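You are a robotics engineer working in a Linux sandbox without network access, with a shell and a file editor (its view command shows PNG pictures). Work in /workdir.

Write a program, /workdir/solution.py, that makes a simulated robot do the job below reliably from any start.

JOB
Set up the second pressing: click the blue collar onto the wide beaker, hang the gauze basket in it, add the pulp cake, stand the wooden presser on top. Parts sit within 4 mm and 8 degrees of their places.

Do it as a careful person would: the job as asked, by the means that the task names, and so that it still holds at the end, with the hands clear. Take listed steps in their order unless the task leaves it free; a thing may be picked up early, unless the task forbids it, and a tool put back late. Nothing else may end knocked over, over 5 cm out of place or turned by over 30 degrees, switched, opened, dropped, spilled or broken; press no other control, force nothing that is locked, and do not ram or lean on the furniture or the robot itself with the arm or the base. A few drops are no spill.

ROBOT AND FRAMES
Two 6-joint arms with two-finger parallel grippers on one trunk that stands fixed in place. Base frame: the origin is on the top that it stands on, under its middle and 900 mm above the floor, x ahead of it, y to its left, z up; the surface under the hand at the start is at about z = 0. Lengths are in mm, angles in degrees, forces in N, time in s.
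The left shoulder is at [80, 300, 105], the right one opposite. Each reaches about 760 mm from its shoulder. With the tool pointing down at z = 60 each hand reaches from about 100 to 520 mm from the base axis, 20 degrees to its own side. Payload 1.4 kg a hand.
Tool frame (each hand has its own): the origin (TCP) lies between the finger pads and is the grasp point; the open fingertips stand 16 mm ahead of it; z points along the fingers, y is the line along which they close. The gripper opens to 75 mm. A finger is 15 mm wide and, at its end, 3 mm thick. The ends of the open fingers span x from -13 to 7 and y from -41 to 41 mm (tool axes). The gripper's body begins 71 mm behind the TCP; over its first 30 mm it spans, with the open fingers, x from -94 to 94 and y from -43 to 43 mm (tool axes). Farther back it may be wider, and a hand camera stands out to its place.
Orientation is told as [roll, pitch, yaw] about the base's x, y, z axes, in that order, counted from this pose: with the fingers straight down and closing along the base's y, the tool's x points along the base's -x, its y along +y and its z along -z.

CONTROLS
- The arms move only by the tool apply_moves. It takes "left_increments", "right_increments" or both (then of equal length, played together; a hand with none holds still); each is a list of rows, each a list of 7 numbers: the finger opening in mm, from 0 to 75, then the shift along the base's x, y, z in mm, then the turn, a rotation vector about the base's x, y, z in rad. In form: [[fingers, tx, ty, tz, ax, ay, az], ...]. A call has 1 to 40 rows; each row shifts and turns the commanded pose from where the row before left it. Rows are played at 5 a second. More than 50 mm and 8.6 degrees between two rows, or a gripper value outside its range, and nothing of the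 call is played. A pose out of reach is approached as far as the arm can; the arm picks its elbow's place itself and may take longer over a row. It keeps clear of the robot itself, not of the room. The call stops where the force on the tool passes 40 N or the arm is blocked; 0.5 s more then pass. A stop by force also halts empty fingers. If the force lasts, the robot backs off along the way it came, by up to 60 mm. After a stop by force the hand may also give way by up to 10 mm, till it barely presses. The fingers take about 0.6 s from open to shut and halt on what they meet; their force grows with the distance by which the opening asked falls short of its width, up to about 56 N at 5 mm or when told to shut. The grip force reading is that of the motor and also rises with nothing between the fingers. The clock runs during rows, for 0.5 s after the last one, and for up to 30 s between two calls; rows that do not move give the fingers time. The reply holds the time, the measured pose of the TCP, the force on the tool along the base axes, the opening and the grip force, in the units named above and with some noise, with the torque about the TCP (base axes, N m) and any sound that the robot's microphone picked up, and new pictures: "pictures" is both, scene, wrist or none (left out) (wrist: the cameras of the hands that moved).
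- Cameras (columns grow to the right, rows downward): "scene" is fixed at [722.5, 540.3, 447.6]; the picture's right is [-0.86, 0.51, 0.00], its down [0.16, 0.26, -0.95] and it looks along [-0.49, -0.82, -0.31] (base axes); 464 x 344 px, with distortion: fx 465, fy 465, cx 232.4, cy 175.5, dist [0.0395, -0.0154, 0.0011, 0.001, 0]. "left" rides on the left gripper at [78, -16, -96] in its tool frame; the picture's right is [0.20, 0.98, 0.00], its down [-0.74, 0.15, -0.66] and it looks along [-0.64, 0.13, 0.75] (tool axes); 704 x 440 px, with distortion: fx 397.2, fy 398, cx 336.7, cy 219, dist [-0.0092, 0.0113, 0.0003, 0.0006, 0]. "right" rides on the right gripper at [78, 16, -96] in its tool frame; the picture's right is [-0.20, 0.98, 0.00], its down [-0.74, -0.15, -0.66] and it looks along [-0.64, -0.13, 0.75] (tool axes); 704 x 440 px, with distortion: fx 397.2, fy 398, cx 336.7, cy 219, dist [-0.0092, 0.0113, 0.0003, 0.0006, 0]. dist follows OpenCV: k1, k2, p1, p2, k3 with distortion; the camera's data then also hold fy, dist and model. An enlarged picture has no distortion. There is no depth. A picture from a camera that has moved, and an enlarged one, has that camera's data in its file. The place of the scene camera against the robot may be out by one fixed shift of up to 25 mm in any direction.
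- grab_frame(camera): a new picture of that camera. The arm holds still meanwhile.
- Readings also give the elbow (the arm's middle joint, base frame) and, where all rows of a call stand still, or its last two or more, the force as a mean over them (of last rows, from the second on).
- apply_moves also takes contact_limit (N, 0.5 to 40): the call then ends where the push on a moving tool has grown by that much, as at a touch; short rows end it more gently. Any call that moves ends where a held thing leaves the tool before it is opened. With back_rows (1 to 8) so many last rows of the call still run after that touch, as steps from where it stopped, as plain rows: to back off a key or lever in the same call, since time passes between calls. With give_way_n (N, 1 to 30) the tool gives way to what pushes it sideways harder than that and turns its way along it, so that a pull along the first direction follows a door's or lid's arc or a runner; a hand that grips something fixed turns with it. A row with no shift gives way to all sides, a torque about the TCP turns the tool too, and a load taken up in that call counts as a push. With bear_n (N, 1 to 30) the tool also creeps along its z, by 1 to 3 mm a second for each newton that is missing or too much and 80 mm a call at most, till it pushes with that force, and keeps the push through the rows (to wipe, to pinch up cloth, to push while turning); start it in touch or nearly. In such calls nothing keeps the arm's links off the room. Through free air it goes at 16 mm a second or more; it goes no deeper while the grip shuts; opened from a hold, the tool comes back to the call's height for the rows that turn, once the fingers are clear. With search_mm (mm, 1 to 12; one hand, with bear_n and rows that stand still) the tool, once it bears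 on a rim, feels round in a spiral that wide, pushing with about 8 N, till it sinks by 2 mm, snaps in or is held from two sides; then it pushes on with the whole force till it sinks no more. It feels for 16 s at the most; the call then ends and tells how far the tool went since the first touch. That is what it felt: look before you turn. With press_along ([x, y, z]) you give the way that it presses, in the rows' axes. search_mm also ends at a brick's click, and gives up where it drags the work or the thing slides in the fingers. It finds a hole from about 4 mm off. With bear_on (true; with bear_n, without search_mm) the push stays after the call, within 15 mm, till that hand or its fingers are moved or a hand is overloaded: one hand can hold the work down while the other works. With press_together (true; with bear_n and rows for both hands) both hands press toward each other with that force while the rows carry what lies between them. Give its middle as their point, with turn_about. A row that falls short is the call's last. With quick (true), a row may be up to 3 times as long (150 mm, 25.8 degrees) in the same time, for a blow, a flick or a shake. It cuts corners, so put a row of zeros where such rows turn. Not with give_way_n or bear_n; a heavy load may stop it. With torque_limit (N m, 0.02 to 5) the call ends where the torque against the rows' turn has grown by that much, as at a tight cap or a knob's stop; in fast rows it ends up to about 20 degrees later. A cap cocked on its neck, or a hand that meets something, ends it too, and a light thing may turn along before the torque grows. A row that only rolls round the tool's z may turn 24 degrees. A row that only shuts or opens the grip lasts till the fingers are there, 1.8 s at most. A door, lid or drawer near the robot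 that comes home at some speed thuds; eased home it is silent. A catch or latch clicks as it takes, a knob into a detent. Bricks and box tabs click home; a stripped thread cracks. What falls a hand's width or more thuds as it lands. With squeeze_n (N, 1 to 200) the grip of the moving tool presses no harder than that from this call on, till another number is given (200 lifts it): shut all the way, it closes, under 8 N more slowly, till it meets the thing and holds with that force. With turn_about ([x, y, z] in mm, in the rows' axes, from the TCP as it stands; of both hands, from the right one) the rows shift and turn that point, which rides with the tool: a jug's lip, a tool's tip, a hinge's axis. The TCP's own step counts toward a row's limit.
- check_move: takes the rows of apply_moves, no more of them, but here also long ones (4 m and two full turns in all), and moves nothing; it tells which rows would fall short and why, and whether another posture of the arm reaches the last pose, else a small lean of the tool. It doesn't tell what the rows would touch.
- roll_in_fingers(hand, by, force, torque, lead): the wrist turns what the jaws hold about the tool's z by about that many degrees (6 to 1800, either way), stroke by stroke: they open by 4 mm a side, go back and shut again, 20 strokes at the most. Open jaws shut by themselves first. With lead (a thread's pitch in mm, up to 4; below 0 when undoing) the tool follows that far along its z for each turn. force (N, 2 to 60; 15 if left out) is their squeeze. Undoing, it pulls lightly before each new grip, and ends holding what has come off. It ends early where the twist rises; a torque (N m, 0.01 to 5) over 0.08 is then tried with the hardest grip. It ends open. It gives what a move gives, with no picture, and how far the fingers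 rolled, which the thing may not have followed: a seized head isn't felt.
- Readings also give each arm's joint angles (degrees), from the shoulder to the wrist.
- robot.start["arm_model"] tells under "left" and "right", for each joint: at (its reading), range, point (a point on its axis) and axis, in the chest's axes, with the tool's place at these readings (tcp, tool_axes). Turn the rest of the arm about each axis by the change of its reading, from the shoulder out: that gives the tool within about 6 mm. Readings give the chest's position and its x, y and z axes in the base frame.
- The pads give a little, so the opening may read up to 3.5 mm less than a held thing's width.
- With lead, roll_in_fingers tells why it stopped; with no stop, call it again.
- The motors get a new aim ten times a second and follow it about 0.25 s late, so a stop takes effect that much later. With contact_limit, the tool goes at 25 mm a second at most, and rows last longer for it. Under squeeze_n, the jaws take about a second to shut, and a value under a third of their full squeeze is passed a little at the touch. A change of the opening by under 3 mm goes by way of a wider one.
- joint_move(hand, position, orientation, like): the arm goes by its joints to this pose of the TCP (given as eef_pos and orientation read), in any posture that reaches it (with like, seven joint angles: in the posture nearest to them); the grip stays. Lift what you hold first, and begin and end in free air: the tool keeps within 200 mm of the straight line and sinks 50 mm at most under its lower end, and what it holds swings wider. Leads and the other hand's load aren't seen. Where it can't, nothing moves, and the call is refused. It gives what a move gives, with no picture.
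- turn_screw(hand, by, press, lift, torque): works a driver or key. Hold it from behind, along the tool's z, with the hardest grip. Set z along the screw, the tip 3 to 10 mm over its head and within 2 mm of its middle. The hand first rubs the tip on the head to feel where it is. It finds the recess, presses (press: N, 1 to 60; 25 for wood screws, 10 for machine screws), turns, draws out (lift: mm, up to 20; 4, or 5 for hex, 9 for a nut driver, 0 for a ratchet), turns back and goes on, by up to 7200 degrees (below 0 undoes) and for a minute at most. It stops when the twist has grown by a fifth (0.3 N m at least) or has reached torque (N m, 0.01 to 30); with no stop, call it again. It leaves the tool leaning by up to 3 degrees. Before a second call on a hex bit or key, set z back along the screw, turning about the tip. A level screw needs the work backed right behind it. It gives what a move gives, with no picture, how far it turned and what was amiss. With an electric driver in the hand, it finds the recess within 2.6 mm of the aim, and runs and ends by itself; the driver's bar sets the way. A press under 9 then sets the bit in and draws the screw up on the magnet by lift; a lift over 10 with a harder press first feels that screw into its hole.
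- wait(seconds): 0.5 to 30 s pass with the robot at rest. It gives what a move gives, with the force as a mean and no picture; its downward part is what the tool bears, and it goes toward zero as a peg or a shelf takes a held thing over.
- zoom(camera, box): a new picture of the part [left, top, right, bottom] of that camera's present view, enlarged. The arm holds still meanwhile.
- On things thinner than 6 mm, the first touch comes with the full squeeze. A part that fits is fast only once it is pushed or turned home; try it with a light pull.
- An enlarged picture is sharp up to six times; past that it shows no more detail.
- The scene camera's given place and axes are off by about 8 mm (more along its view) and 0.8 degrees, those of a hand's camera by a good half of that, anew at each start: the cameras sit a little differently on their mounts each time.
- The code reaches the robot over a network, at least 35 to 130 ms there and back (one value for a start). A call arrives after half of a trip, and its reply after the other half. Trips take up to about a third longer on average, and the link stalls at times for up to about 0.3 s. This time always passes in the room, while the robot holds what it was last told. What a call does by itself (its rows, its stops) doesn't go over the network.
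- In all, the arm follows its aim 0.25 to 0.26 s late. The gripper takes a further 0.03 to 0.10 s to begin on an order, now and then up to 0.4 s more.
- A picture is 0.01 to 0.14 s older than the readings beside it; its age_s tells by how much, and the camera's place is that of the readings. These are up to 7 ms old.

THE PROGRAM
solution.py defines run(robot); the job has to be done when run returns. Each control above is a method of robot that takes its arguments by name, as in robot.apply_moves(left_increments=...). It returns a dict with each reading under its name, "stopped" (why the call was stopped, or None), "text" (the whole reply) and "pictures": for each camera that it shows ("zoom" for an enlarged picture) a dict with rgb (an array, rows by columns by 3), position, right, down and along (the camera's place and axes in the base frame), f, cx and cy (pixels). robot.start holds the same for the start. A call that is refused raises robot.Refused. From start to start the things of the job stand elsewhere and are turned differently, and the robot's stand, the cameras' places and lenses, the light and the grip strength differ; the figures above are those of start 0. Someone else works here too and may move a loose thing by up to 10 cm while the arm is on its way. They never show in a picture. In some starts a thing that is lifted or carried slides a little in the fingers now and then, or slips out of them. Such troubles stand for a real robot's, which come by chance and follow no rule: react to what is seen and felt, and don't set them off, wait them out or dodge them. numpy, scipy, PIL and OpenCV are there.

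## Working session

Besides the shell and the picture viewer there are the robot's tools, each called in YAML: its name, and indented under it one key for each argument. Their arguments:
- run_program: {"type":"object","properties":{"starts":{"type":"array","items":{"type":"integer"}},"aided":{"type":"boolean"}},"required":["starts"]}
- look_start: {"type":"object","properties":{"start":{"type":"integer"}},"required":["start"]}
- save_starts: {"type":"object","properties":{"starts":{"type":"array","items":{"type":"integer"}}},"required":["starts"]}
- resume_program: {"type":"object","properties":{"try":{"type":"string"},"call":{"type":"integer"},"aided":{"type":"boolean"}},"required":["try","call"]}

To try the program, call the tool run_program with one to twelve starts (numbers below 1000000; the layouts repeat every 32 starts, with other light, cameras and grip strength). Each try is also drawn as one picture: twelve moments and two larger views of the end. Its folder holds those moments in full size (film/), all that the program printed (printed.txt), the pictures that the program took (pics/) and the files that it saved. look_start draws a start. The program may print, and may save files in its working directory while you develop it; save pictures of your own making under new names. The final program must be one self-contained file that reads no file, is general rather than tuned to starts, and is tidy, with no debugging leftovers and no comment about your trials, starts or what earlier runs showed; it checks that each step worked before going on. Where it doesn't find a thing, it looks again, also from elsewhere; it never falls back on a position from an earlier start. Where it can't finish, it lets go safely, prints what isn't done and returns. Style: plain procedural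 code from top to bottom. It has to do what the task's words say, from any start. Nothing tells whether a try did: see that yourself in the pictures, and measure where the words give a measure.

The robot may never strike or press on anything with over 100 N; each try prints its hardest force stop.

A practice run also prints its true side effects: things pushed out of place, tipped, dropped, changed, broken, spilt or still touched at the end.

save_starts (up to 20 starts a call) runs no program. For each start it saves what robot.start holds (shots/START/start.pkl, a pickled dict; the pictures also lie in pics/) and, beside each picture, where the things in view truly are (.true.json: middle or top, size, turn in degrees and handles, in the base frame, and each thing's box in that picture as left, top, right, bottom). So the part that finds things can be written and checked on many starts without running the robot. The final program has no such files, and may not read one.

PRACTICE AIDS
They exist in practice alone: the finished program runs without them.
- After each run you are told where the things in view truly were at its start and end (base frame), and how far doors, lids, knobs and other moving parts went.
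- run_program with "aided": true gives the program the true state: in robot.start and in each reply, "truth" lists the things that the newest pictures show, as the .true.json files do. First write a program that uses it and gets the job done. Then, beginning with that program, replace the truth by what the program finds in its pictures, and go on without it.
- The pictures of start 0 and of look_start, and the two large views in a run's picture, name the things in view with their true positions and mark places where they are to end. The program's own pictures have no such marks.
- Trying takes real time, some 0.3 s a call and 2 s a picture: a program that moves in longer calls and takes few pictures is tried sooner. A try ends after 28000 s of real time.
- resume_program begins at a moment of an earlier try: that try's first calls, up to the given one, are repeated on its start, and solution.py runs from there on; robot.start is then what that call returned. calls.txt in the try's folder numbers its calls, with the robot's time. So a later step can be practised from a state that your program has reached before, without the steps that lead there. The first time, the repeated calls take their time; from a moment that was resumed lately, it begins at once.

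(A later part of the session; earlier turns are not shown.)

```bash
cd /workdir && cat src/40_world.py src/50_plan.py
```

```text
# ---------------------------------------------------------------- keeping track of the counter

def take_view(arm):
    """A new picture from this hand, with the fingers marked in it."""
    picture = play(arm, [np.zeros(6)], pictures="wrist")["pictures"][arm.hand]
    view = dict(features(picture["rgb"]), arm=arm, q=arm.q, opening=arm.opening,
                lens=(picture["f"], picture["fy"], picture["cx"], picture["cy"], *picture["dist"][:4]))
    arm.lens = view["lens"]
    return aim_view(view, tool_pose(arm), arm.mount)


def level(pose, height=None):
    """The pose stood upright, at the given height or its own."""
    return np.r_[pose[0][:2], pose[0][2] if height is None else height], about_z(heading(pose[1][:, 0]))


def record(cell, view, fit):
    """Keeps a sighting of a part that stands on the counter."""
    rough = {"cake": 5.0, "presser": 2.5}.get(fit["name"], 1.0)
    spread = (np.linalg.inv(fit["information"] + np.diag([1e-4, 1e-4, 1e-4, 10, 10]))
              + np.diag(np.square(rough * np.array([1, 1, 1, 0.015, 0.015]))))
    height, local = PARTS[fit["name"]]["search"][0], compose(invert(view["tool"]), fit["pose"])
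    cell.sightings.append(dict(
        arm=view["arm"], q=view["q"], stand=(fit["name"], cell.moves[fit["name"]]), foot=fit["pose"][0], height=height,
        local=np.c_[place_points(local, height * UP), local[1][:, 2]], weight=np.linalg.cholesky(np.linalg.inv(spread)).T))


def calibrate(cell):
    """Finds the arms' errors under which all sightings agree with parts that stand level on the counter."""
    stands = sorted({sighting["stand"] for sighting in cell.sightings})
    groups = []
    for arm in cell.arms:
        own = [sighting for sighting in cell.sightings if sighting["arm"] is arm]
        groups.append({key: np.array([sighting[key] for sighting in own]) for key in ("q", "height", "local", "weight")})
        groups[-1]["index"] = [stands.index(sighting["stand"]) for sighting in own]

    def misfit(x):
        misses = [x[:24]]
        for arm, scaled, group in zip(cell.arms, x[:24].reshape(2, 12), groups):
            set_errors(arm, ERROR_MEAN + ERROR_SPREAD * scaled)
            if group["index"]:
                position, axes = tool_pose(arm, group["q"])
                middle, axis = np.moveaxis(axes @ group["local"], 2, 0)
                expected = np.c_[x[24:].reshape(-1, 2)[group["index"]], group["height"]]
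                miss = np.c_[position + middle - expected, np.cross(UP, axis)[:, :2]]
                misses.append((group["weight"] @ miss[..., None]).ravel())
        return np.concatenate(misses)

    feet = {sighting["stand"]: sighting["foot"] for sighting in cell.sightings}
    x = np.concatenate([(arm.errors - ERROR_MEAN) / ERROR_SPREAD for arm in cell.arms]
                       + [feet[stand][:2] for stand in stands])
    for loss in ("linear", "soft_l1"):
        x = least_squares(misfit, x, loss=loss, f_scale=1.5, max_nfev=40).x
    misfit(x)
    for (name, moves), place in zip(stands, x[24:].reshape(-1, 2)):
        if moves == cell.moves[name]:
            cell.poses[name] = np.r_[place, 0.0], cell.poses[name][1]


def radius_of(name):
    return max(radius for radius, _ in PARTS[name]["profile"])


def height_of(name):
    return PARTS[name]["profile"][-1][1]


def set_pose(cell, name, pose):
    """Notes where a part is; whatever is stacked with it goes along."""
    cell.poses[name] = pose
    for other in cell.stack * (name in cell.stack):
        cell.poses[other] = np.r_[pose[0][:2], cell.poses[other][0][2]], cell.poses[other][1]
    cell.lost.discard(name)


def plausible(cell, fit, height, leeway):
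    """Whether a sighting is at the expected height, and not where another part stands."""
    name, foot = fit["name"], fit["pose"][0]
    others = [other for other in cell.poses if other != name and other not in cell.lost and height < 20]
    return abs(foot[2] - height) < leeway and all(
        apart(cell.poses[other][0], foot) > radius_of(name) + radius_of(other) - 25 for other in others)


def past_stack(cell, view, name):
    """The view without the stack, which may stand in front of a part on the counter."""
    for other in cell.stack:
        if name not in cell.stack and other not in cell.lost:
            view = hide(view, other, cell.poses[other])
    return view


def sightings_in(cell, name, views, height, leeway):
    """All clear sightings of a part in these pictures, each with its view."""
    found = []
    for view in views:
        aim_view(view, tool_pose(view["arm"], view["q"]), view["arm"].mount)
        for fit in detect(past_stack(cell, view, name), name, np.r_[view["camera"][0][:2], height], 380, count=5):
            unmarked = name in ("basket", "pot") and not fit["handle"]  # other steel dishes look much the same
            if fit["score"] > (0.85 if unmarked else 0.7) and plausible(cell, fit, height, 12 if unmarked else leeway):
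                found.append((view, fit))
    return found


def search(cell, name, views):
    """Looks for a part all over these pictures, and takes the place that most of them agree on."""
    height = cell.poses[name][0][2] if name in cell.stack[1:] else 0
    leeway = {"beaker": 14, "cake": 25}.get(name, 45)
    found = sightings_in(cell, name, views, height, leeway)
    groups = [[(view, fit) for view, fit in found if apart(fit["pose"][0], centre["pose"][0]) < 1.5 * leeway]
              for _, centre in found]
    if not groups:
        return
    best = max(groups, key=lambda group: sum(fit["score"] - abs(fit["pose"][0][2] - height) / leeway / 2
                                             for _, fit in group))
    clearest = max((fit for _, fit in best), key=lambda fit: fit["score"] + fit["handle"])
    set_pose(cell, name, level(clearest["pose"], height))
    cell.moves[name] += 1
    if height == 0:
        for view, fit in best:
            record(cell, view, fit)
        calibrate(cell)


def find_clutter(cell, views):
    """Notes everything that may be one of the tall things on the counter."""
    for name in CLUTTER:
        for view, fit in sightings_in(cell, name, views, 0, 20):
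            if name == "pot" and not fit["handle"]:
                continue
            rim = project(view, place_points(fit["pose"], circle(*PARTS[name]["rings"][0][:2])))
            if any(sample(hide(view, *part)["free"], rim).mean() < 0.4 * fit["seen"] for part in cell.poses.items()):
                continue  # it is the rim of a known part
            top = place_points(fit["pose"], height_of(name) * UP)
            ray = top - view["camera"][0]
            cell.clutter.append((name, level((top + ray * (height_of(name) - top[2]) / ray[2], fit["pose"][1]), 0)))


def views_from(arm, postures):
    views = []
    arm.grip = 0
    for q in postures:
        travel(arm, q)
        views.append(take_view(arm))
    travel(arm, PARKED)
    return views


def search_for_lost(cell, views):
    for name in ("collar", "basket", "presser", "beaker", "cake"):
        if name in cell.lost:
            search(cell, name, views)


def survey(cell):
    """Finds the cameras' true places, the parts, and the arms' errors."""
    views = []
    for arm in cell.arms:
        glide(arm, (tool_pose(arm)[0] + [-30, 0, 90], rotation([0, -0.26, 0]) @ TOOL_DOWN), 20)
        travel(arm, FIRST_LOOK)
        own = [take_view(arm)] + views_from(arm, SURVEY)
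        arm.mount = calibrate_mount(arm.hand, own)
        views += own
    search_for_lost(cell, views)
    for arm in sorted(cell.arms, key=lambda arm: arm.hand != "right"):
        if cell.lost:
            views += views_from(arm, WIDER_SURVEY)
            search_for_lost(cell, views)
    find_clutter(cell, views)


# ---------------------------------------------------------------- planning

def finger_points(opening, spacing=14):
    """Points on the fingers, in the tool frame."""
    heights, backs, thicknesses = np.array([(-53, -75, 24), (-35, -48, 16), (-14, -29, 6.7), (16.5, -5, 2.5)]).T
    return np.array([[x, side * (opening / 2 + y), z] for side in (1, -1) for z in np.arange(16.5, -54, -spacing)
                     for x in np.linspace(7.5, np.interp(z, heights, backs), 3)
                     for y in (0, np.interp(z, heights, thicknesses))])


def body_points():
    """Points on the gripper's body, its camera and the fingers' carriages, in the tool frame."""
    return np.array([[x, y, -71] for x in np.linspace(-94, 94, 9) for y in (-43, -15, 15, 43)]
                    + [[94, y, -110] for y in (-43, 0, 43)]
                    + [[x, y, -53] for x in (-94, -65) for y in np.linspace(-60, 60, 7)])


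def part_points(name):
    """Points round the part's body, and along its handle."""
    body = np.vstack([circle(radius, height, 6 + int(radius / 4)) for radius, height in PARTS[name]["profile"]])
    if "handle" not in PARTS[name]:
        return body, body[:1]
    inner, outer, top, _ = PARTS[name]["handle"]
    return body, np.array([[x, y, top - 10] for x in np.linspace(inner, outer, 5) for y in (-10, 10)])


def carried_points(arm):
    """Points on the hand and on its load, in the tool frame."""
    points = [finger_points(arm.opening if arm.load else arm.grip), body_points()]
    if arm.load:
        points.append(place_points(arm.load[1], np.vstack(part_points(arm.load[0]))))
    return np.vstack(points)


def safe_height(cell):
    return max([CLEAR] + [pose[0][2] + height_of(name) + 15 for name, pose in cell.poses.items()])


def obstacles(cell, arm, poses, beside=None):
    """Upright cylinders (x, y, radius, top) round the robot and the things; of those at `beside`, only the handles."""
    cylinders = [[-20, 0, 40, 900]]
    for other in cell.arms:
        cylinders.append([*other.points[0][:2], 50, 150])
        if other is not arm:
            cylinders.append([*tool_pose(other, PARKED)[0][:2] - [60, 0], 90, 900])
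    for name, pose in [*poses.items(), *cell.clutter]:
        if beside is None or apart(pose[0], beside) > 30:
            cylinders.append([*pose[0][:2], radius_of(name), pose[0][2] + height_of(name)])
        if "handle" in PARTS[name]:
            inner, outer, top, _ = PARTS[name]["handle"]
            spine = np.linspace([inner, 0, top], [outer - 8, 0, top], int((outer - inner) / 12))
            cylinders += [[x, y, 12, z + 1] for x, y, z in place_points(pose, spine)]
    return np.array(cylinders)


def spread_points(poses, points):
    return poses[0][..., None, :] + points @ np.swapaxes(poses[1], -1, -2)


def clearance(points, cylinders):
    """The least distance from each set of points to the cylinders."""
    beside = np.linalg.norm(points[..., None, :2] - cylinders[:, :2], axis=-1) - cylinders[:, 2]
    return np.maximum(beside, points[..., None, 2] - cylinders[:, 3]).min((-2, -1))


def crowding(gap, wanted=25):
    return np.maximum(0, 1 - gap / wanted) ** 2 * 20 + 100 * (gap < 3)


def overreach(points):
    """How far each set of points on the gripper's body goes toward things whose places aren't known."""
    return np.maximum(0, points[..., 0].max(-1) - FAR_SIDE) / 3 + np.maximum(0, LOW_DISHES - points[..., 2].min(-1)) / 3


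def grasp_pose(name, foot, yaw, pitch, side):
    """The tool's pose on a part with its foot at `foot`: heading `yaw`, fingers leaning ahead by `pitch`."""
    radius, height = STEPS[name]["pinch"]
    axes = about_z(yaw) @ rotation([0, -np.radians(pitch), 0]) @ TOOL_DOWN
    return foot + side * radius * axes[:, 1] + height * UP - STEPS[name]["depth"] * axes[:, 2], axes


def hover_height(name):
    """How far over its grasp the hand has a last look at a part."""
    return height_of(name) - STEPS[name]["pinch"][1] - STEPS[name]["depth"] + 32


def strain(arm, q):
    """How near these postures come to the joints' limits, the arm's own base and the mast."""
    margin = np.minimum(q - arm.low, arm.high - q).min(-1)
    return np.maximum(0, 6 - margin) + 2 * np.maximum(0, q[..., 2] - 128) + 2 * np.maximum(0, q[..., 0] - 74)


def end_costs(arm, name, foot, lift, yaws, pitch, side):
    """For each heading: the grasp pose at this foot, the postures above it and just under it, and their cost."""
    poses = tuple(map(np.array, zip(*(grasp_pose(name, foot, yaw, pitch, side) for yaw in yaws))))
    low, low_miss = solve(arm, raised(poses, -5))
    high, high_miss = solve(arm, raised(poses, lift), low)
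    outward = poses[0] - arm.points[0]
    askew = (yaws - heading(outward) + 180) % 360 - 180
    cost = (20 * (low_miss + high_miss) + np.maximum(strain(arm, low), strain(arm, high)) + (askew / 45) ** 2
            + np.maximum(0, np.hypot(outward[:, 0], outward[:, 1]) - 280) / 40)
    return poses, np.stack([high, low, high], 1), cost


def best_in_reach(options):
    options = sorted(options, key=lambda option: option.cost)[:25]
    return next((option for option in options if can_reach(option.arm, option.way)), options[0])


def plan_transfer(cell, name, held=None):
    """The hand, the grasp and the heading at the far end that reach best and keep the most room.

    With `held`, the plan by which the part was picked up, only the far end is chosen anew.
    """
    step, start = STEPS[name], held.start if held else cell.poses[name]
    base = cell.poses[step["onto"]][0]
    lowest = step["seat"] + 22 * (name == "cake")
    others = {other: pose for other, pose in cell.poses.items() if other != name}
    waiting = np.array([[*pose[0][:2], 30, 200] for other, pose in others.items() if other not in cell.stack]
                       + [[0, 0, 0, 0]])
    fingers, body = finger_points(step["opening"]), body_points()
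    yaws = np.arange(-180, 180, 15.0)
    turns = (np.arange(len(yaws)) - np.arange(len(yaws))[:, None]) % len(yaws)
    handles = spread_points((base + lowest * UP, np.array([about_z(turn + 180) @ start[1] for turn in yaws])),
                            part_points(name)[1])
    grasps = [(held.arm, held.side, held.pitch)] if held else [
        (arm, side, pitch) for arm in cell.arms for side in (1, -1)[:1 + (step["pinch"][0] > 0)] for pitch in PITCHES]
    options = []
    for arm, side, pitch in grasps:
        at_start, at_end = obstacles(cell, arm, cell.poses, start[0]), obstacles(cell, arm, others, base)
        picks, pick_ways, pick_cost = end_costs(arm, name, start[0], hover_height(name), yaws, pitch, side)
        puts, put_ways, put_cost = end_costs(arm, name, base + lowest * UP, step["entry"] - lowest + 20, yaws, pitch, side)
        pick_cost += crowding(clearance(spread_points(picks, np.vstack([fingers, body])), at_start))
        pick_cost += overreach(spread_points(picks, body))
        put_cost += crowding(clearance(spread_points(puts, body), at_end))
        put_cost += crowding(clearance(spread_points(puts, fingers), at_end), 12)
        handle_cost = crowding(clearance(handles, at_end)) + crowding(clearance(handles, waiting), 90) / 2
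        if held:
            pick_cost = np.where(yaws == held.pick_yaw, 0, np.inf)
        cost = pick_cost[:, None] + put_cost + handle_cost[turns] * ("handle" in PARTS[name])
        for first, last in zip(*np.unravel_index(np.argsort(cost, None)[:3], cost.shape)):
            options.append(SimpleNamespace(
                cost=cost[first, last] + ((pitch - step["pitch"]) / 8) ** 2, arm=arm, name=name, start=start, base=base,
                side=side, pitch=pitch, pick_yaw=yaws[first], put_yaw=yaws[last],
                way=[*pick_ways[first][:0 if held else 3], *put_ways[last][:2]]))
    return best_in_reach(options)


def plan_nudge(cell):
    """The hand, its axes and its lowest point with which the shut fingers fit best between the cake and the basket."""
    basket = cell.poses["basket"][0]
    offset = (cell.poses["cake"][0] - basket) * [1, 1, 0]
    leans = np.radians(np.arange(-30, 31, 10))
    axes = np.array([rotation([a, b, 0]) @ about_z(yaw) @ TOOL_DOWN for yaw in range(0, 360, 15) for a in leans for b in leans])
    fingers = finger_points(0, 3)
    tips = fingers[np.argmin(axes[:, 2] @ fingers.T, 1)] * [1, 0, 1]
    positions = nudge_spot(offset) - (axes @ tips[..., None])[..., 0]
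    points = spread_points((positions, axes), fingers)
    to_wall = np.where(points[..., 2] < height_of("basket") + 3, 37 - apart(points, 0), 9).min(1)
    to_cake = np.where(points[..., 2] < CAKE_TOP, apart(points, offset) - radius_of("cake"), 9).min(1)
    options = []
    for arm in cell.arms:
        low, low_miss = solve(arm, (basket + positions, axes))
        high, high_miss = solve(arm, (basket + positions + 45 * UP, axes), low)
        body = spread_points((basket + positions, axes), body_points())
        cost = (4 * np.maximum(0, 1.5 - to_wall) + 4 * np.maximum(0, 1.5 - to_cake) + 20 * (low_miss + high_miss)
                + strain(arm, low) + strain(arm, high) + np.abs(low[:, 5]) / 90
                + crowding(clearance(body, obstacles(cell, arm, cell.poses))))
        options += [SimpleNamespace(cost=cost[i], arm=arm, axes=axes[i], tip=tips[i], way=[high[i], low[i]])
                    for i in np.argsort(cost)[:10]]
    return best_in_reach(options)


def nudge_spot(offset):
    """Where the fingertips go down beside a cake that lies off the middle, from the basket's foot."""
    return unit(offset) * min(np.linalg.norm(offset) + radius_of("cake") + 5, 34) + (CAKE_TOP - 6) * UP


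def free_pixels(arm):
    """Which pixels of the hand's camera the fingers and their load leave free."""
    view = dict(light=np.empty((440, 704)), lens=arm.lens, opening=arm.grip if arm.load is None else arm.opening)
    aim_view(view, (np.zeros(3), np.eye(3)), arm.mount)
    return hide(view, *arm.load) if arm.load else view


def viewpoint(cell, arm, name, near, earlier, steep):
    """The posture closest to `near` that is above everything and shows the whole of the part.

    It keeps away from earlier ones, and shows more of the surroundings the more there are of those.
    """
    scatter = np.array([14, 14, 16, 14, 10, 22])
    q = np.clip(near + np.random.default_rng(len(earlier)).normal(size=(6000, 6)) * scatter, arm.low, arm.high)
    tools = tool_pose(arm, q)
    view, pose, (height, radii) = free_pixels(arm), cell.poses[name], PARTS[name]["search"]
    margins = (0, 12) if steep else (0, 12 + 40 * len(earlier))
    ring = np.vstack([place_points(pose, circle(radii[0] + margin, height, 18)) for margin in margins])
    if "handle" in PARTS[name] and name not in cell.stack and not steep:
        ring = np.vstack([ring, place_points(pose, part_points(name)[1])])
    shown = sample(view["free"], project(view, (ring - tools[0][:, None]) @ tools[1]))
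    eyes = spread_points(tools, arm.mount[0][None])
    if pose[0][2] < 20 and name not in cell.stack:
        crossings = ring + (eyes - ring) * (85 - ring[:, 2:]) / (eyes - ring)[..., 2:]  # at the height of the stack's top
        shown *= np.minimum(*(apart(p, cell.poses["beaker"][0]) for p in (crossings, (crossings + ring) / 2))) > 60
    rays = place_points(pose, height * UP) - eyes[:, 0]
    distance = np.linalg.norm(rays, axis=1)
    cost = np.square((q - near) / scatter).sum(1) / 4 + 14 * (1 - shown.mean(1)) + distance / 60 + strain(arm, q) / 3
    cost += steep * np.degrees(np.arccos(-rays[:, 2] / distance)) / 3
    for posture in earlier:
        cost += 6 * np.exp(-np.square((q - posture) / scatter).sum(1) / 4)
    points = spread_points(tools, carried_points(arm))
    cost += 2 * np.maximum(0, safe_height(cell) - points[..., 2].min(1)) + overreach(points)
    best = np.argsort(cost)[:150]
    best = best[np.argsort(cost[best] + crowding(clearance(points[best], obstacles(cell, arm, cell.poses))))]
    return next((posture for posture in q[best[:12]] if can_reach(arm, [posture])), q[best[0]])
```

```bash
cd /workdir && cat src/60_job.py; cat dbg.py mk.sh sm.sh
```

```text
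# ---------------------------------------------------------------- moving about and looking

def above_all(cell, arm, pose):
    """The pose raised so that the hand and its load are above everything."""
    return raised(pose, max(0, safe_height(cell) - place_points(pose, carried_points(arm))[:, 2].min()))


def high_posture(cell, arm, pose):
    """A posture straight over the pose and above everything; the tool leans if it has to."""
    q, axes = solve(arm, pose)[0], pose[1]
    for _ in range(2):
        q = solve(arm, (above_all(cell, arm, (pose[0], axes))[0], pose[1]), q, lever=40)[0]
        axes = tool_pose(arm, q)[1]
    return q


def rise(cell, arm):
    high = above_all(cell, arm, tool_pose(arm))
    if high[0][2] - tool_pose(arm)[0][2] > 5:
        glide(arm, high, 12, lever=40)


def park(arms):
    for arm in arms:
        if np.abs(arm.q - PARKED).max() > 4:
            travel(arm, PARKED)


def refit(view, name, pose, doubt):
    """The best fit of a part near the given pose, searching ever more widely for its edges."""
    fits = []
    for reach in (8, 16, 30):
        fits.append(fit_part(view, name, pose, doubt, reach))
        if fits[-1]["support"] > 0.75:
            break
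    return max(fits, key=lambda fit: fit["support"] * min(1, fit["seen"] / max(0.7 * fits[0]["seen"], 0.01)))


def look(arm):
    """A new picture, from which the load's place in the fingers is measured anew."""
    view = take_view(arm)
    if not arm.load:
        return view
    name, pose = arm.load[0], compose(view["tool"], arm.load[1])
    fit = refit(view, name, pose, (4, 4))
    for slide, lean in ((8, 0), (4, 15), (4, -15)):
        if fit["support"] < 0.6:
            turn = rotation(np.radians(lean) * view["tool"][1][:, 1])
            pinch = place_points(view["tool"], STEPS[name]["depth"] * UP)
            guess = pinch + turn @ (pose[0] - pinch) - slide * UP, turn @ pose[1]
            fit = max(fit, refit(view, name, guess, (6, 10)), key=lambda fit: fit["support"])
    if fit["support"] < 0.45 or arm.opening < STEPS[name]["width"][0]:
        raise Setback(f"the {name} has shifted in the fingers")
    arm.load = name, compose(invert(view["tool"]), fit["pose"])
    return hide(view, name, fit["pose"])


def look_at(cell, arm, name, near, earlier, steep=False):
    """Takes a picture of a part's place from a viewpoint that isn't among the earlier ones, and adds it to them."""
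    earlier.append(viewpoint(cell, arm, name, near, earlier, steep))
    travel(arm, earlier[-1])
    return look(arm)


def adopt(cell, view, fit):
    """Notes a new sighting of a known part; returns where its foot is in the eyes of this arm."""
    name, earlier = fit["name"], cell.poses[fit["name"]]
    local = compose(invert(view["tool"]), fit["pose"])
    if earlier[0][2] < 20:
        cell.moves[name] += apart(fit["pose"][0], earlier[0]) > 12
        record(cell, view, fit)
        calibrate(cell)
    pose = level(compose(tool_pose(view["arm"], view["q"]), local))
    set_pose(cell, name, (np.r_[pose[0][:2], earlier[0][2]], pose[1] if fit.get("handle") else earlier[1]))
    return pose[0]


def sight(cell, arm, name, near):
    """Looks for a part around its known place, until two sightings agree; returns whether it was seen."""
    viewpoints = []
    cell.lost.add(name)
    while len(viewpoints) < 4:
        expected = cell.poses[name][0]
        view = look_at(cell, arm, name, near, viewpoints)
        fits = [fit for fit in detect(past_stack(cell, view, name), name, expected, 130, (4, 2))
                if fit["score"] > 0.6 and plausible(cell, fit, expected[2], 14)]
        agreed = fits and apart(adopt(cell, view, fits[0]), expected) < 15
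        if agreed and (fits[0]["handle"] or "handle" not in PARTS[name] or name in cell.stack):
            break
    return name not in cell.lost


def over(cell, arm, name):
    """A posture from which the hand looks down on a part."""
    foot = cell.poses[name][0]
    axes = about_z(heading(foot - arm.points[0])) @ rotation([0, -0.3, 0]) @ TOOL_DOWN
    return high_posture(cell, arm, (foot, axes))


def find(cell, name):
    """Looks for a lost part: around its last place, then all over the counter."""
    if name in cell.poses:
        park(cell.arms)
        cell.worker = min(cell.arms, key=lambda arm: abs(apart(arm.points[0], cell.poses[name][0]) - 250))
        sight(cell, cell.worker, name, over(cell, cell.worker, name))
    for postures in (SURVEY, WIDER_SURVEY):
        if name in cell.lost:
            park(cell.arms)
            search(cell, name, [view for arm in cell.arms for view in views_from(arm, postures)])
    if name in cell.lost:
        raise DeadEnd(f"the {name} is nowhere to be seen")


# ---------------------------------------------------------------- handling a part

def pick(cell, plan):
    arm, name, step = plan.arm, plan.name, STEPS[plan.name]
    arm.grip, arm.heard = step["opening"], ""

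    def grasp(foot):
        return grasp_pose(name, foot, plan.pick_yaw, plan.pitch, plan.side)

    if plan.start[0][2] < 20:
        far_end = grasp_pose(name, plan.base + step["entry"] * UP, plan.put_yaw, plan.pitch, plan.side)
        for wanted, place, pose in ((step["onto"], plan.base, far_end), (name, plan.start[0], grasp(plan.start[0]))):
            if not sight(cell, arm, wanted, high_posture(cell, arm, pose)) or apart(cell.poses[wanted][0], place) > 15:
                raise Setback(f"the {wanted} isn't where it was")
        if angle_between(cell.poses[name][1][:, 0], plan.start[1][:, 0]) > 20:
            raise Setback(f"the {name} has been turned")
    foot = cell.poses[name][0]
    travel(arm, high_posture(cell, arm, grasp(foot)))
    glide(arm, raised(grasp(foot), hover_height(name)), 14)
    view = take_view(arm)
    if foot[2] < 20:
        view = past_stack(cell, view, name)
    elif step["onto"] == "basket":
        view = hide(view, "basket", cell.poses["basket"], see_inside=True)
    fit = refit(view, name, cell.poses[name], (1.5, 1) if foot[2] < 20 else (4, 5))
    if fit["support"] < 0.5 or fit["seen"] < 0.25:
        cell.lost.add(name)
        raise Setback(f"the {name} isn't under the hand")
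    foot = adopt(cell, view, fit)
    glide(arm, raised(grasp(foot), hover_height(name) - 10), 5)
    glide(arm, raised(grasp(foot), 8), 6)
    creep(arm, np.zeros(3), grasp(foot)[0], 5)
    set_grip(arm, 0, step["squeeze"])
    cell.moves[name] += 1
    if not step["width"][0] < arm.opening < step["width"][1]:
        set_grip(arm, step["opening"])
        raise Setback(f"the fingers missed the {name}")
    arm.load = name, compose(invert(tool_pose(arm)), (foot, cell.poses.pop(name)[1]))
    cell.free_spot = foot, plan.pick_yaw
    glide(arm, raised(tool_pose(arm), 18), 5)
    if foot[2] < 20:
        cell.free_spot = foot + swerve(cell, arm), plan.pick_yaw
    rise(cell, arm)


def swerve(cell, arm):
    """Takes the load out from under whatever overhangs it; returns the shift."""
    position, axes = tool_pose(arm)
    shifts = np.vstack([np.zeros(3), circle(25, 0, 12), circle(50, 0, 12)])
    gaps = clearance(spread_points((position + shifts, axes), carried_points(arm)), obstacles(cell, arm, cell.poses))
    misses = solve(arm, (position + shifts, np.tile(axes, (len(shifts), 1, 1))), np.tile(arm.q, (len(shifts), 1)))[1]
    best = shifts[np.argmin(crowding(gaps, 20) + np.linalg.norm(shifts, axis=1) / 5 + misses)]
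    if best.any():
        glide(arm, (position + best, axes), 6)
    return best


def holding(arm, foot, yaw):
    """The tool's pose at this heading in which its load is level, with its foot at the given place."""
    upright = swing(arm.load[1][1][:, 2], UP)
    axes = about_z(yaw + 90 - heading(upright[:, 1])) @ upright
    return foot - axes @ arm.load[1][0], axes


def line_up(cell, plan):
    """Holds the load level over its target, seeing both in one picture; returns whether the target showed."""
    arm, step = plan.arm, STEPS[plan.name]
    onto, shown = step["onto"], False
    plan.base = cell.poses[onto][0]
    for gap in (25, 16):
        glide(arm, holding(arm, plan.base + (step["entry"] + gap) * UP, plan.put_yaw), 8)
        fit = refit(look(arm), onto, cell.poses[onto], LEVEL)
        if fit["support"] > 0.55 and apart(fit["pose"][0], cell.poses[onto][0]) < 10:
            plan.base, shown = fit["pose"][0], True
    return shown


def cake_release_height(arm):
    """How low the cake can go in the basket before the fingers, opened a little, would meet the rim."""
    points = (finger_points(arm.opening + 5, 2) - arm.load[1][0]) @ tool_pose(arm)[1].T
    return height_of("basket") - points[apart(points, 0) > 34.5, 2].min()


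def lower(plan):
    """Lowers the lined-up load to where it is let go; returns whether it got there."""
    arm, step, foot = plan.arm, STEPS[plan.name], plan.arm.load[1][0]
    glide(arm, holding(arm, plan.base + (step["entry"] + 11) * UP, plan.put_yaw), 4)
    home_in(arm, foot, plan.base + (step["entry"] + 5) * UP)
    if plan.name == "cake":
        way = home_in(arm, foot, plan.base + cake_release_height(arm) * UP)
    else:
        way = creep(arm, foot, plan.base + (step["seat"] - 1) * UP, 4 if plan.name == "collar" else 7)
    for _ in range(3):
        if plan.name == "collar" and not clicked(arm):
            glide(arm, raised(tool_pose(arm), -5), 3)
    relax(arm)
    return clicked(arm) if plan.name == "collar" else way[2] > -8


def clicked(arm):
    return "snap" in arm.heard or "click" in arm.heard


def let_go(cell, arm):
    name, pose = arm.load[0], compose(tool_pose(arm), arm.load[1])
    set_grip(arm, arm.opening + 5 if name == "cake" else STEPS[name]["opening"])
    cell.poses[name], arm.load = level(pose, pose[0][2] if pose[0][2] > 20 else 0), None
    if name == "cake" and pose[0][2] > 20:
        set_grip(arm, 40, STEPS[name]["squeeze"])  # away from the basket's wall
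    glide(arm, raised(tool_pose(arm), 35), 7)
    rise(cell, arm)


def put(cell, plan):
    arm, name, step = plan.arm, plan.name, STEPS[plan.name]
    onto, confirmed = step["onto"], False
    for _ in range(5):
        rise(cell, arm)
        travel(arm, high_posture(cell, arm, holding(arm, cell.poses[onto][0] + (step["entry"] + 25) * UP, plan.put_yaw)))
        if line_up(cell, plan) or confirmed:
            cell.moves[onto] += 1
            if lower(plan):
                let_go(cell, arm)
                return
            glide(arm, raised(tool_pose(arm), 25), 5)
        rise(cell, arm)
        confirmed = sight(cell, arm, onto, arm.q)
        if not confirmed:
            raise Setback(f"the {onto} isn't where it was")
        if apart(cell.poses[onto][0], plan.base) > 15:
            plan = plan_transfer(cell, name, held=plan)
    raise Setback(f"the {name} won't go home")


def withdraw(cell):
    """Sets down what the working hand still holds, and lifts it above everything."""
    arm = cell.worker
    if arm.load:
        play(arm, np.zeros((15, 6)))  # time for empty fingers to shut
        name, pose = arm.load[0], compose(tool_pose(arm), arm.load[1])
        step = STEPS[name]
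        seat = cell.poses[step["onto"]][0] + step["seat"] * UP
        if arm.opening < 0.9:
            over_stack = apart(pose[0], seat) < 90
            cell.poses[name], arm.load = level(pose, seat[2] if over_stack else 0), None
            if not over_stack:
                cell.lost.add(name)
        elif name == "collar" and clicked(arm):
            let_go(cell, arm)
        else:
            foot, yaw = cell.free_spot
            rise(cell, arm)
            travel(arm, high_posture(cell, arm, holding(arm, foot, yaw)))
            glide(arm, holding(arm, foot + 25 * UP, yaw))
            creep(arm, arm.load[1][0], foot, 6)
            relax(arm)
            let_go(cell, arm)
    rise(cell, arm)


def seat_errors(cell, arm, name, viewpoints):
    """One look at a part on the stack: its way from its place and its tilt, or None if it doesn't show there."""
    onto = STEPS[name]["onto"]
    view = look_at(cell, arm, "collar" if name == "collar" else "basket", arm.q, viewpoints, steep=onto == "basket")
    base = cell.poses[onto]
    if onto == "basket":
        fit = refit(view, onto, base, LEVEL)
        if fit["support"] < 0.5:
            cell.lost.add(onto)
            raise Setback("the basket isn't where it was")
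        adopt(cell, view, fit)
        view, base = hide(view, onto, fit["pose"], see_inside=True), fit["pose"]
    seat = base[0] + STEPS[name]["seat"] * UP
    fits = [fit for fit in detect(view, name, seat, 25 if onto == "basket" else 120, (0.3, 0.3) if name == "cake" else (6, 6))
            if abs(fit["pose"][0][2] - seat[2]) < 20]
    if fits:
        position, axes = fits[0]["pose"]
        cell.poses[name] = position, level(fits[0]["pose"] if fits[0]["handle"] else cell.poses[name])[1]
        return np.r_[position - seat, np.degrees(axes[:2, 2])]


def in_place(cell, name, tolerance):
    """Whether a part that was let go over the stack sits in its place. If it isn't there at all, it is lost."""
    arm, onto, viewpoints, errors = cell.worker, STEPS[name]["onto"], [], []
    arm.grip = 0
    while len(viewpoints) < 2:
        error = seat_errors(cell, arm, name, viewpoints)
        if error is not None:
            errors.append(error)
            mean = np.mean(errors, 0)
            centred = np.hypot(*mean[:2]) < tolerance or onto != "basket"  # collar and basket centre themselves
            if centred and abs(mean[2]) < 7 and np.hypot(*mean[3:]) < 2 + tolerance and (name != "collar" or clicked(arm)):
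                return True
    if not errors:
        cell.poses[name] = level(cell.poses[name], 0)
        cell.lost.add(name)
    return False


def nudge(cell):
    """Pushes the cake to the middle of the basket with the tips of the shut fingers."""
    park(cell.arms)
    plan = plan_nudge(cell)
    arm = cell.worker = plan.arm
    offset = (cell.poses["cake"][0] - cell.poses["basket"][0]) * [1, 1, 0]

    def tip_at(place):
        return place - plan.axes @ plan.tip, plan.axes

    arm.grip = 0
    above = tip_at(cell.poses["basket"][0] + 12 * unit(offset) + (height_of("basket") + 15) * UP)
    travel(arm, high_posture(cell, arm, above))
    glide(arm, above)
    fit = refit(take_view(arm), "basket", cell.poses["basket"], LEVEL)
    if fit["support"] < 0.5:
        raise Setback("the basket isn't under the hand")
    spot = fit["pose"][0] + nudge_spot(offset)
    glide(arm, tip_at(spot - 4 * unit(offset) + 24 * UP), 5)
    home_in(arm, plan.tip, spot + 9 * UP)
    creep(arm, plan.tip, spot, 3, push_limit=1.5)
    relax(arm)
    for _ in range(7):
        points = place_points(tool_pose(arm), finger_points(0, 1)) - fit["pose"][0]
        left = apart(points, 0)[points[:, 2] < max(CAKE_TOP - 2, points[:, 2].min() + 2)].min() - radius_of("cake")
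        if left > 1.5:
            way = np.clip(spot - place_points(tool_pose(arm), plan.tip), [-9, -9, -0.7], 9)
            way -= unit(offset) * (way @ unit(offset) + min(left - 0.5, 3))
            glide(arm, (tool_pose(arm)[0] + way, tool_pose(arm)[1]), 4)
    relax(arm)
    glide(arm, raised(tool_pose(arm), 40), 7)


# ---------------------------------------------------------------- the job

def do_step(cell, name):
    """Puts one part in its place, starting over after each setback."""
    onto = STEPS[name]["onto"]
    for attempt in range(ATTEMPTS):
        try:
            withdraw(cell)
            if onto in cell.lost:
                find(cell, onto)
            if name in cell.poses and cell.poses[name][0][2] > 20:
                if in_place(cell, name, min(2.6 + 0.3 * attempt, 4)):
                    height = cell.poses[onto][0][2] + STEPS[name]["seat"]
                    cell.stack.append(name)
                    set_pose(cell, name, level(cell.poses[onto if onto == "basket" else name], height))
                    return
                if name == "cake" and name not in cell.lost:
                    nudge(cell)
                    continue
            if name in cell.lost:
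                find(cell, name)
            park(cell.arms)
            plan = plan_transfer(cell, name)
            cell.worker = plan.arm
            pick(cell, plan)
            put(cell, plan)
        except Setback as why:
            print(f"Trying the {name} again: {why}.")
    raise DeadEnd(f"the {name} didn't get to its place in {ATTEMPTS} tries")


def run(robot):
    arms = [make_arm(robot, hand) for hand in HANDS]
    cell = SimpleNamespace(arms=arms, worker=arms[0], poses={}, clutter=[], stack=["beaker"], lost={"beaker", *STEPS},
                           sightings=[], moves=dict.fromkeys(PARTS, 0), free_spot=None)
    try:
        survey(cell)
        for name in STEPS:
            do_step(cell, name)
        print("The second pressing is set up.")
    except (Setback, DeadEnd) as why:
        print(f"Giving up: {why}. Not in place:", ", ".join(name for name in STEPS if name not in cell.stack))
    for _ in range(3):
        try:
            withdraw(cell)
            park(cell.arms)
            return
        except Setback as why:
            print(f"Stopped while clearing the hands: {why}.")


# ======== development hooks
import pickle,time,functools,os
np.set_printoptions(precision=1,suppress=True,linewidth=220)
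DBG=SimpleNamespace(truth={},views=[],n=0,cell=None,t0=time.time(),depth=0,calls=0)
NAMES={'collar':'blue collar','beaker':'wide steel beaker','basket':'gauze basket','cake':'pulp cake','presser':'wooden presser','tumbler':'steel tumbler','pot':'steel pot'}
def truepose(t,n):
    o={'collar':32.5,'basket':35.5}.get(n,0);c=np.array(t['centre'],float)-o*direction(np.array(t['yaw'],float));c[2]=t['foot_top_z'][0];return c
def tru(n):
    t=DBG.truth.get(NAMES[n]);return None if t is None else truepose(t,n)
def rel(n):
    a,b=tru(n),tru(STEPS[n]['onto'])
    return None if a is None or b is None else a-b-STEPS[n]['seat']*UP
def say(*a): print('  '*DBG.depth+' '.join(str(round(float(x),2)) if isinstance(x,(float,np.floating)) else str(x) for x in a))
_note=note
def note(arm,reply):
    _note(arm,reply);DBG.calls+=1
    for t in reply.get('truth') or []: DBG.truth[t['name']]=t
    DBG.last=reply
    if arm.load and NAMES[arm.load[0]] in [t['name'] for t in reply.get('truth') or []]:
        t=DBG.truth[NAMES[arm.load[0]]];T=tool_pose(arm)
        say('      H',DBG.calls-2,'rel',rel(arm.load[0]),'t',reply.get('time_s'),'z',round(T[0][2]),'inhand',T[1].T@(np.array(t['centre'])-T[0]),'tilt',t.get('tilt'),'open',arm.opening)
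    if getattr(DBG,'watch',None) and reply.get('truth'): say('      W',DBG.calls-2,'tip',place_points(tool_pose(arm),np.array([4,0,16.5]))-tru('basket'),'rel',rel(DBG.watch),'basket',tru('basket'),'F',reply[arm.hand+'_force'])
    if reply.get('stopped'): say('STOPPED',DBG.calls-2,reply['stopped'],reply[arm.hand+'_force'])
    for l in reply.get('text','').splitlines():
        if not l.startswith(('left','right','time_s','chest','truth','stopped')) and reply is not arm.robot.start and 'picture' not in l and len(l)<300 and l.strip(): say('TEXT',l)
    return reply
_take=take_view
def take_view(arm):
    v=_take(arm);v['rgb']=DBG.last['pictures'][arm.hand]['rgb'];v['id']=len(DBG.views)+DBG.first;v['fits']=[];v['load']=arm.load;v['truth']=dict(DBG.truth);v['offsets']=arm.offsets
    DBG.views.append(dict({k:v[k] for k in('id','q','opening','lens','tool','camera','load','truth','offsets','arm','fits')},png=cv2.imencode('.png',v['rgb'])[1],free=cv2.imencode('.png',(v['free']>.5).astype(np.uint8))[1]))
    if v['id']>9: say('view',v['id'],'call',DBG.calls-2,'tcp',tool_pose(arm)[0],'open',arm.opening,'F',DBG.last[arm.hand+'_force'],DBG.last[arm.hand+'_gripper_force'],*[f"{n} {tru(n)} t{DBG.truth[NAMES[n]].get('tilt','')}" for n in NAMES if tru(n) is not None and n==DBG.part])
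    return v
_fit=fit_part
def fit_part(view,name,pose,*a,**k):
    f=_fit(view,name,pose,*a,**k)
    if 'fits' in view and (f['support']>.6 or not DBG.indetect):
        view['fits'].append((f,view['camera']))
        if view['id']>9 and not DBG.insearch and (not DBG.indetect or abs(f['pose'][0][2]-pose[0][2])<15):
            say('  fit',name,'seen',f['seen'],'sup',f['support'],f['pose'][0],'tilt',np.degrees(f['pose'][1][:2,2]),'moved',f['pose'][0]-pose[0],'err',None if tru(name) is None else f['pose'][0]-tru(name))
    return f
DBG.indetect=DBG.insearch=False
def flag(fn,key):
    def w(*a,**k):
        setattr(DBG,key,True)
        try: return fn(*a,**k)
        finally: setattr(DBG,key,False)
    return w
detect=flag(detect,'indetect');sightings_in=flag(sightings_in,'insearch')
_play=play
def play(arm,*a,**k):
    r=_play(arm,*a,**k);DBG.cmd=arm.command;return r
_follow=follow
def follow(arm,path):
    if len(path)>8 and DBG.cell is not None:
        z=spread_points(tool_pose(arm,np.vstack([arm.q,path])),carried_points(arm))[...,2].min(1)
        if z.min()<min(z[0],z[-1],120)-8: say('DIP',z[0],z.min(),z[-1])
    _follow(arm,path);m=path[-1]-arm.q
    if np.linalg.norm(arm.command[0]-DBG.cmd[0])>4: say('REBASE',arm.command[0]-DBG.cmd[0])
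    if np.abs(m).max()>1.5: say('MISS',DBG.calls-2,m,'F',DBG.last[arm.hand+'_force'])
_relax=relax
def relax(arm):
    say('relax',arm.command[0]-chain(arm,arm.q)[0][0],'F',DBG.last.get(arm.hand+'_force'));_relax(arm)
def checkpoint(cell,tag):
    r=cell.arms[0].robot
    for x in cell.arms: x.robot=None
    pickle.dump((cell,DBG.truth),open('cp_%s_%d.pkl'%(tag,DBG.calls-2),'wb'))
    for x in cell.arms: x.robot=r
def restore(robot,f):
    cell,DBG.truth=pickle.load(open(f,'rb'));DBG.calls=int(f[:-4].split('_')[-1])+2
    for x in cell.arms: x.robot=robot
    DBG.first=10;return cell
DBG.first=0;DBG.part=None
def traced(fn):
    def w(*a,**k):
        if a and hasattr(a[0],'poses'): DBG.cell=a[0]
        if fn.__name__=='do_step': DBG.part=a[1]
        if fn.__name__=='withdraw': checkpoint(a[0],DBG.part)
        if fn.__name__ not in('seat_errors','line_up','lower','swerve','withdraw'): say('>',fn.__name__,*[x for x in a if isinstance(x,str)],'t',round(time.time()-DBG.t0))
        DBG.depth+=1
        try: r=fn(*a,**k)
        finally: DBG.depth-=1
        if fn.__name__=='survey':
            c=a[0];say('errors',*[x.errors for x in c.arms])
            for n,p in c.poses.items(): say(n,p[0],round(heading(p[1][:,0])),len([s for s in c.sightings if s['stand'][0]==n]),'err',None if tru(n) is None else p[0]-tru(n))
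            say('clutter',*[f'{n} {p[0][:2]} {heading(p[1][:,0]):.0f};' for n,p in c.clutter])
        elif fn.__name__=='seat_errors': say('SEAT',a[2],r,'true',rel(a[2]),DBG.truth.get(NAMES[a[2]],{}).get('tilt'))
        elif fn.__name__=='line_up':
            pl=a[1];est=compose(tool_pose(pl.arm),pl.arm.load[1])[0]-STEPS[pl.name]['seat']*UP
            if rel(pl.name) is not None: say('LINE',pl.name,r,'err',est-pl.base-rel(pl.name),'pre',est-a[0].poses[STEPS[pl.name]['onto']][0]-rel(pl.name))
        elif fn.__name__=='lower': say('LOWER',a[0].name,r,'rel',rel(a[0].name),'est',compose(tool_pose(a[0].arm),a[0].arm.load[1])[0]-a[0].base-STEPS[a[0].name]['seat']*UP)
        elif fn.__name__=='plan_nudge': say('plan',r.arm.hand,r.cost,'z',r.axes[:,2]*57,'y',heading(r.axes[:,1]),r.tip,r.way[1])
        elif fn.__name__=='swerve':
            if r.any(): say('SWERVE',r)
        elif fn.__name__=='plan_transfer': say('plan',r.arm.hand,*[f'{k} {v:.1f}' for k,v in vars(r).items() if k not in('arm','name','start','way','base')])
        elif isinstance(r,(bool,np.bool_,str)) and r is not True: say('<',fn.__name__,r)
        return r
    return w
for _n in('survey','plan_transfer','pick','put','sight','find','in_place','seat_errors','line_up','lower','swerve','do_step','withdraw','nudge','plan_nudge'):
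    if _n in globals(): globals()[_n]=traced(globals()[_n])
def show(v):
    v=dict(v,rgb=cv2.imdecode(v['png'],1),free=cv2.imdecode(v['free'],0))
    im=(255*(v['rgb'][:,:,::-1]/255)**.75*(0.75+.25*v['free'][...,None])).astype(np.uint8).copy()
    for f,cam in v['fits']:
        w=dict(v,camera=cam);pts,_,_=visible_rings(w,f['name'],f['pose']);u=project(w,place_points(f['pose'],pts))
        for x in u[::2]: cv2.circle(im,(int(x[0]*8),int(x[1]*8)),6,(0,255,0) if f['support']>.7 else (0,0,255),-1,cv2.LINE_AA,3)
    cv2.putText(im,str(v['id']),(5,25),0,.8,(0,255,255),2);return im
_run=run
def run(robot):
    try: _run(robot)
    except Exception:
        import traceback;print('CRASH',traceback.format_exc()[-1500:])
    finally:
        os.makedirs('dv',exist_ok=True)
        for v in DBG.views: cv2.imwrite('dv/%02d.jpg'%v['id'],show(v),[1,88])
        pickle.dump([dict({k:v[k] for k in('id','q','opening','lens','tool','camera','load','truth','offsets')},hand=v['arm'].hand,mount=v['arm'].mount,fits=[f for f,_ in v['fits']],png=v['png']) for v in DBG.views],open('views.pkl','wb'))
        say('END',*[f'{n} {rel(n)} t{DBG.truth.get(NAMES[n],{}).get("tilt")};' for n in STEPS]);import resource;u=resource.getrusage(resource.RUSAGE_SELF);say('done',round(time.time()-DBG.t0),'cpu',round(u.ru_utime+u.ru_stime),'MB',u.ru_maxrss//1024);print(('\n'*2500))
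#!/bin/bash
cd /workdir; if [ "$1" = final ]; then cat src/*.py > solution.py; else cat src/*.py dbg.py $1 > solution.py; fi; python3 -c "import ast;ast.parse(open('solution.py').read())"
#!/bin/bash
# sm.sh RUN : one summary per start
for d in runs/$1_start*; do echo "== ${d#runs/} $(grep -c '^ *view' $d/printed.txt)v $(grep '^done' $d/printed.txt) costs $(grep -E '^ *plan ' $d/printed.txt | awk '{printf "%s%s ",substr($2,1,1),($3=="cost"?$4:"n"$3)}')"; grep -E "^END|Trying|CRASH|Giving|Stopped while|Error|DIP" $d/printed.txt | sed 's/  */ /g; s/\[ /[/g; s/; the commanded pose is now the measured one//' | cut -c1-170; done
```

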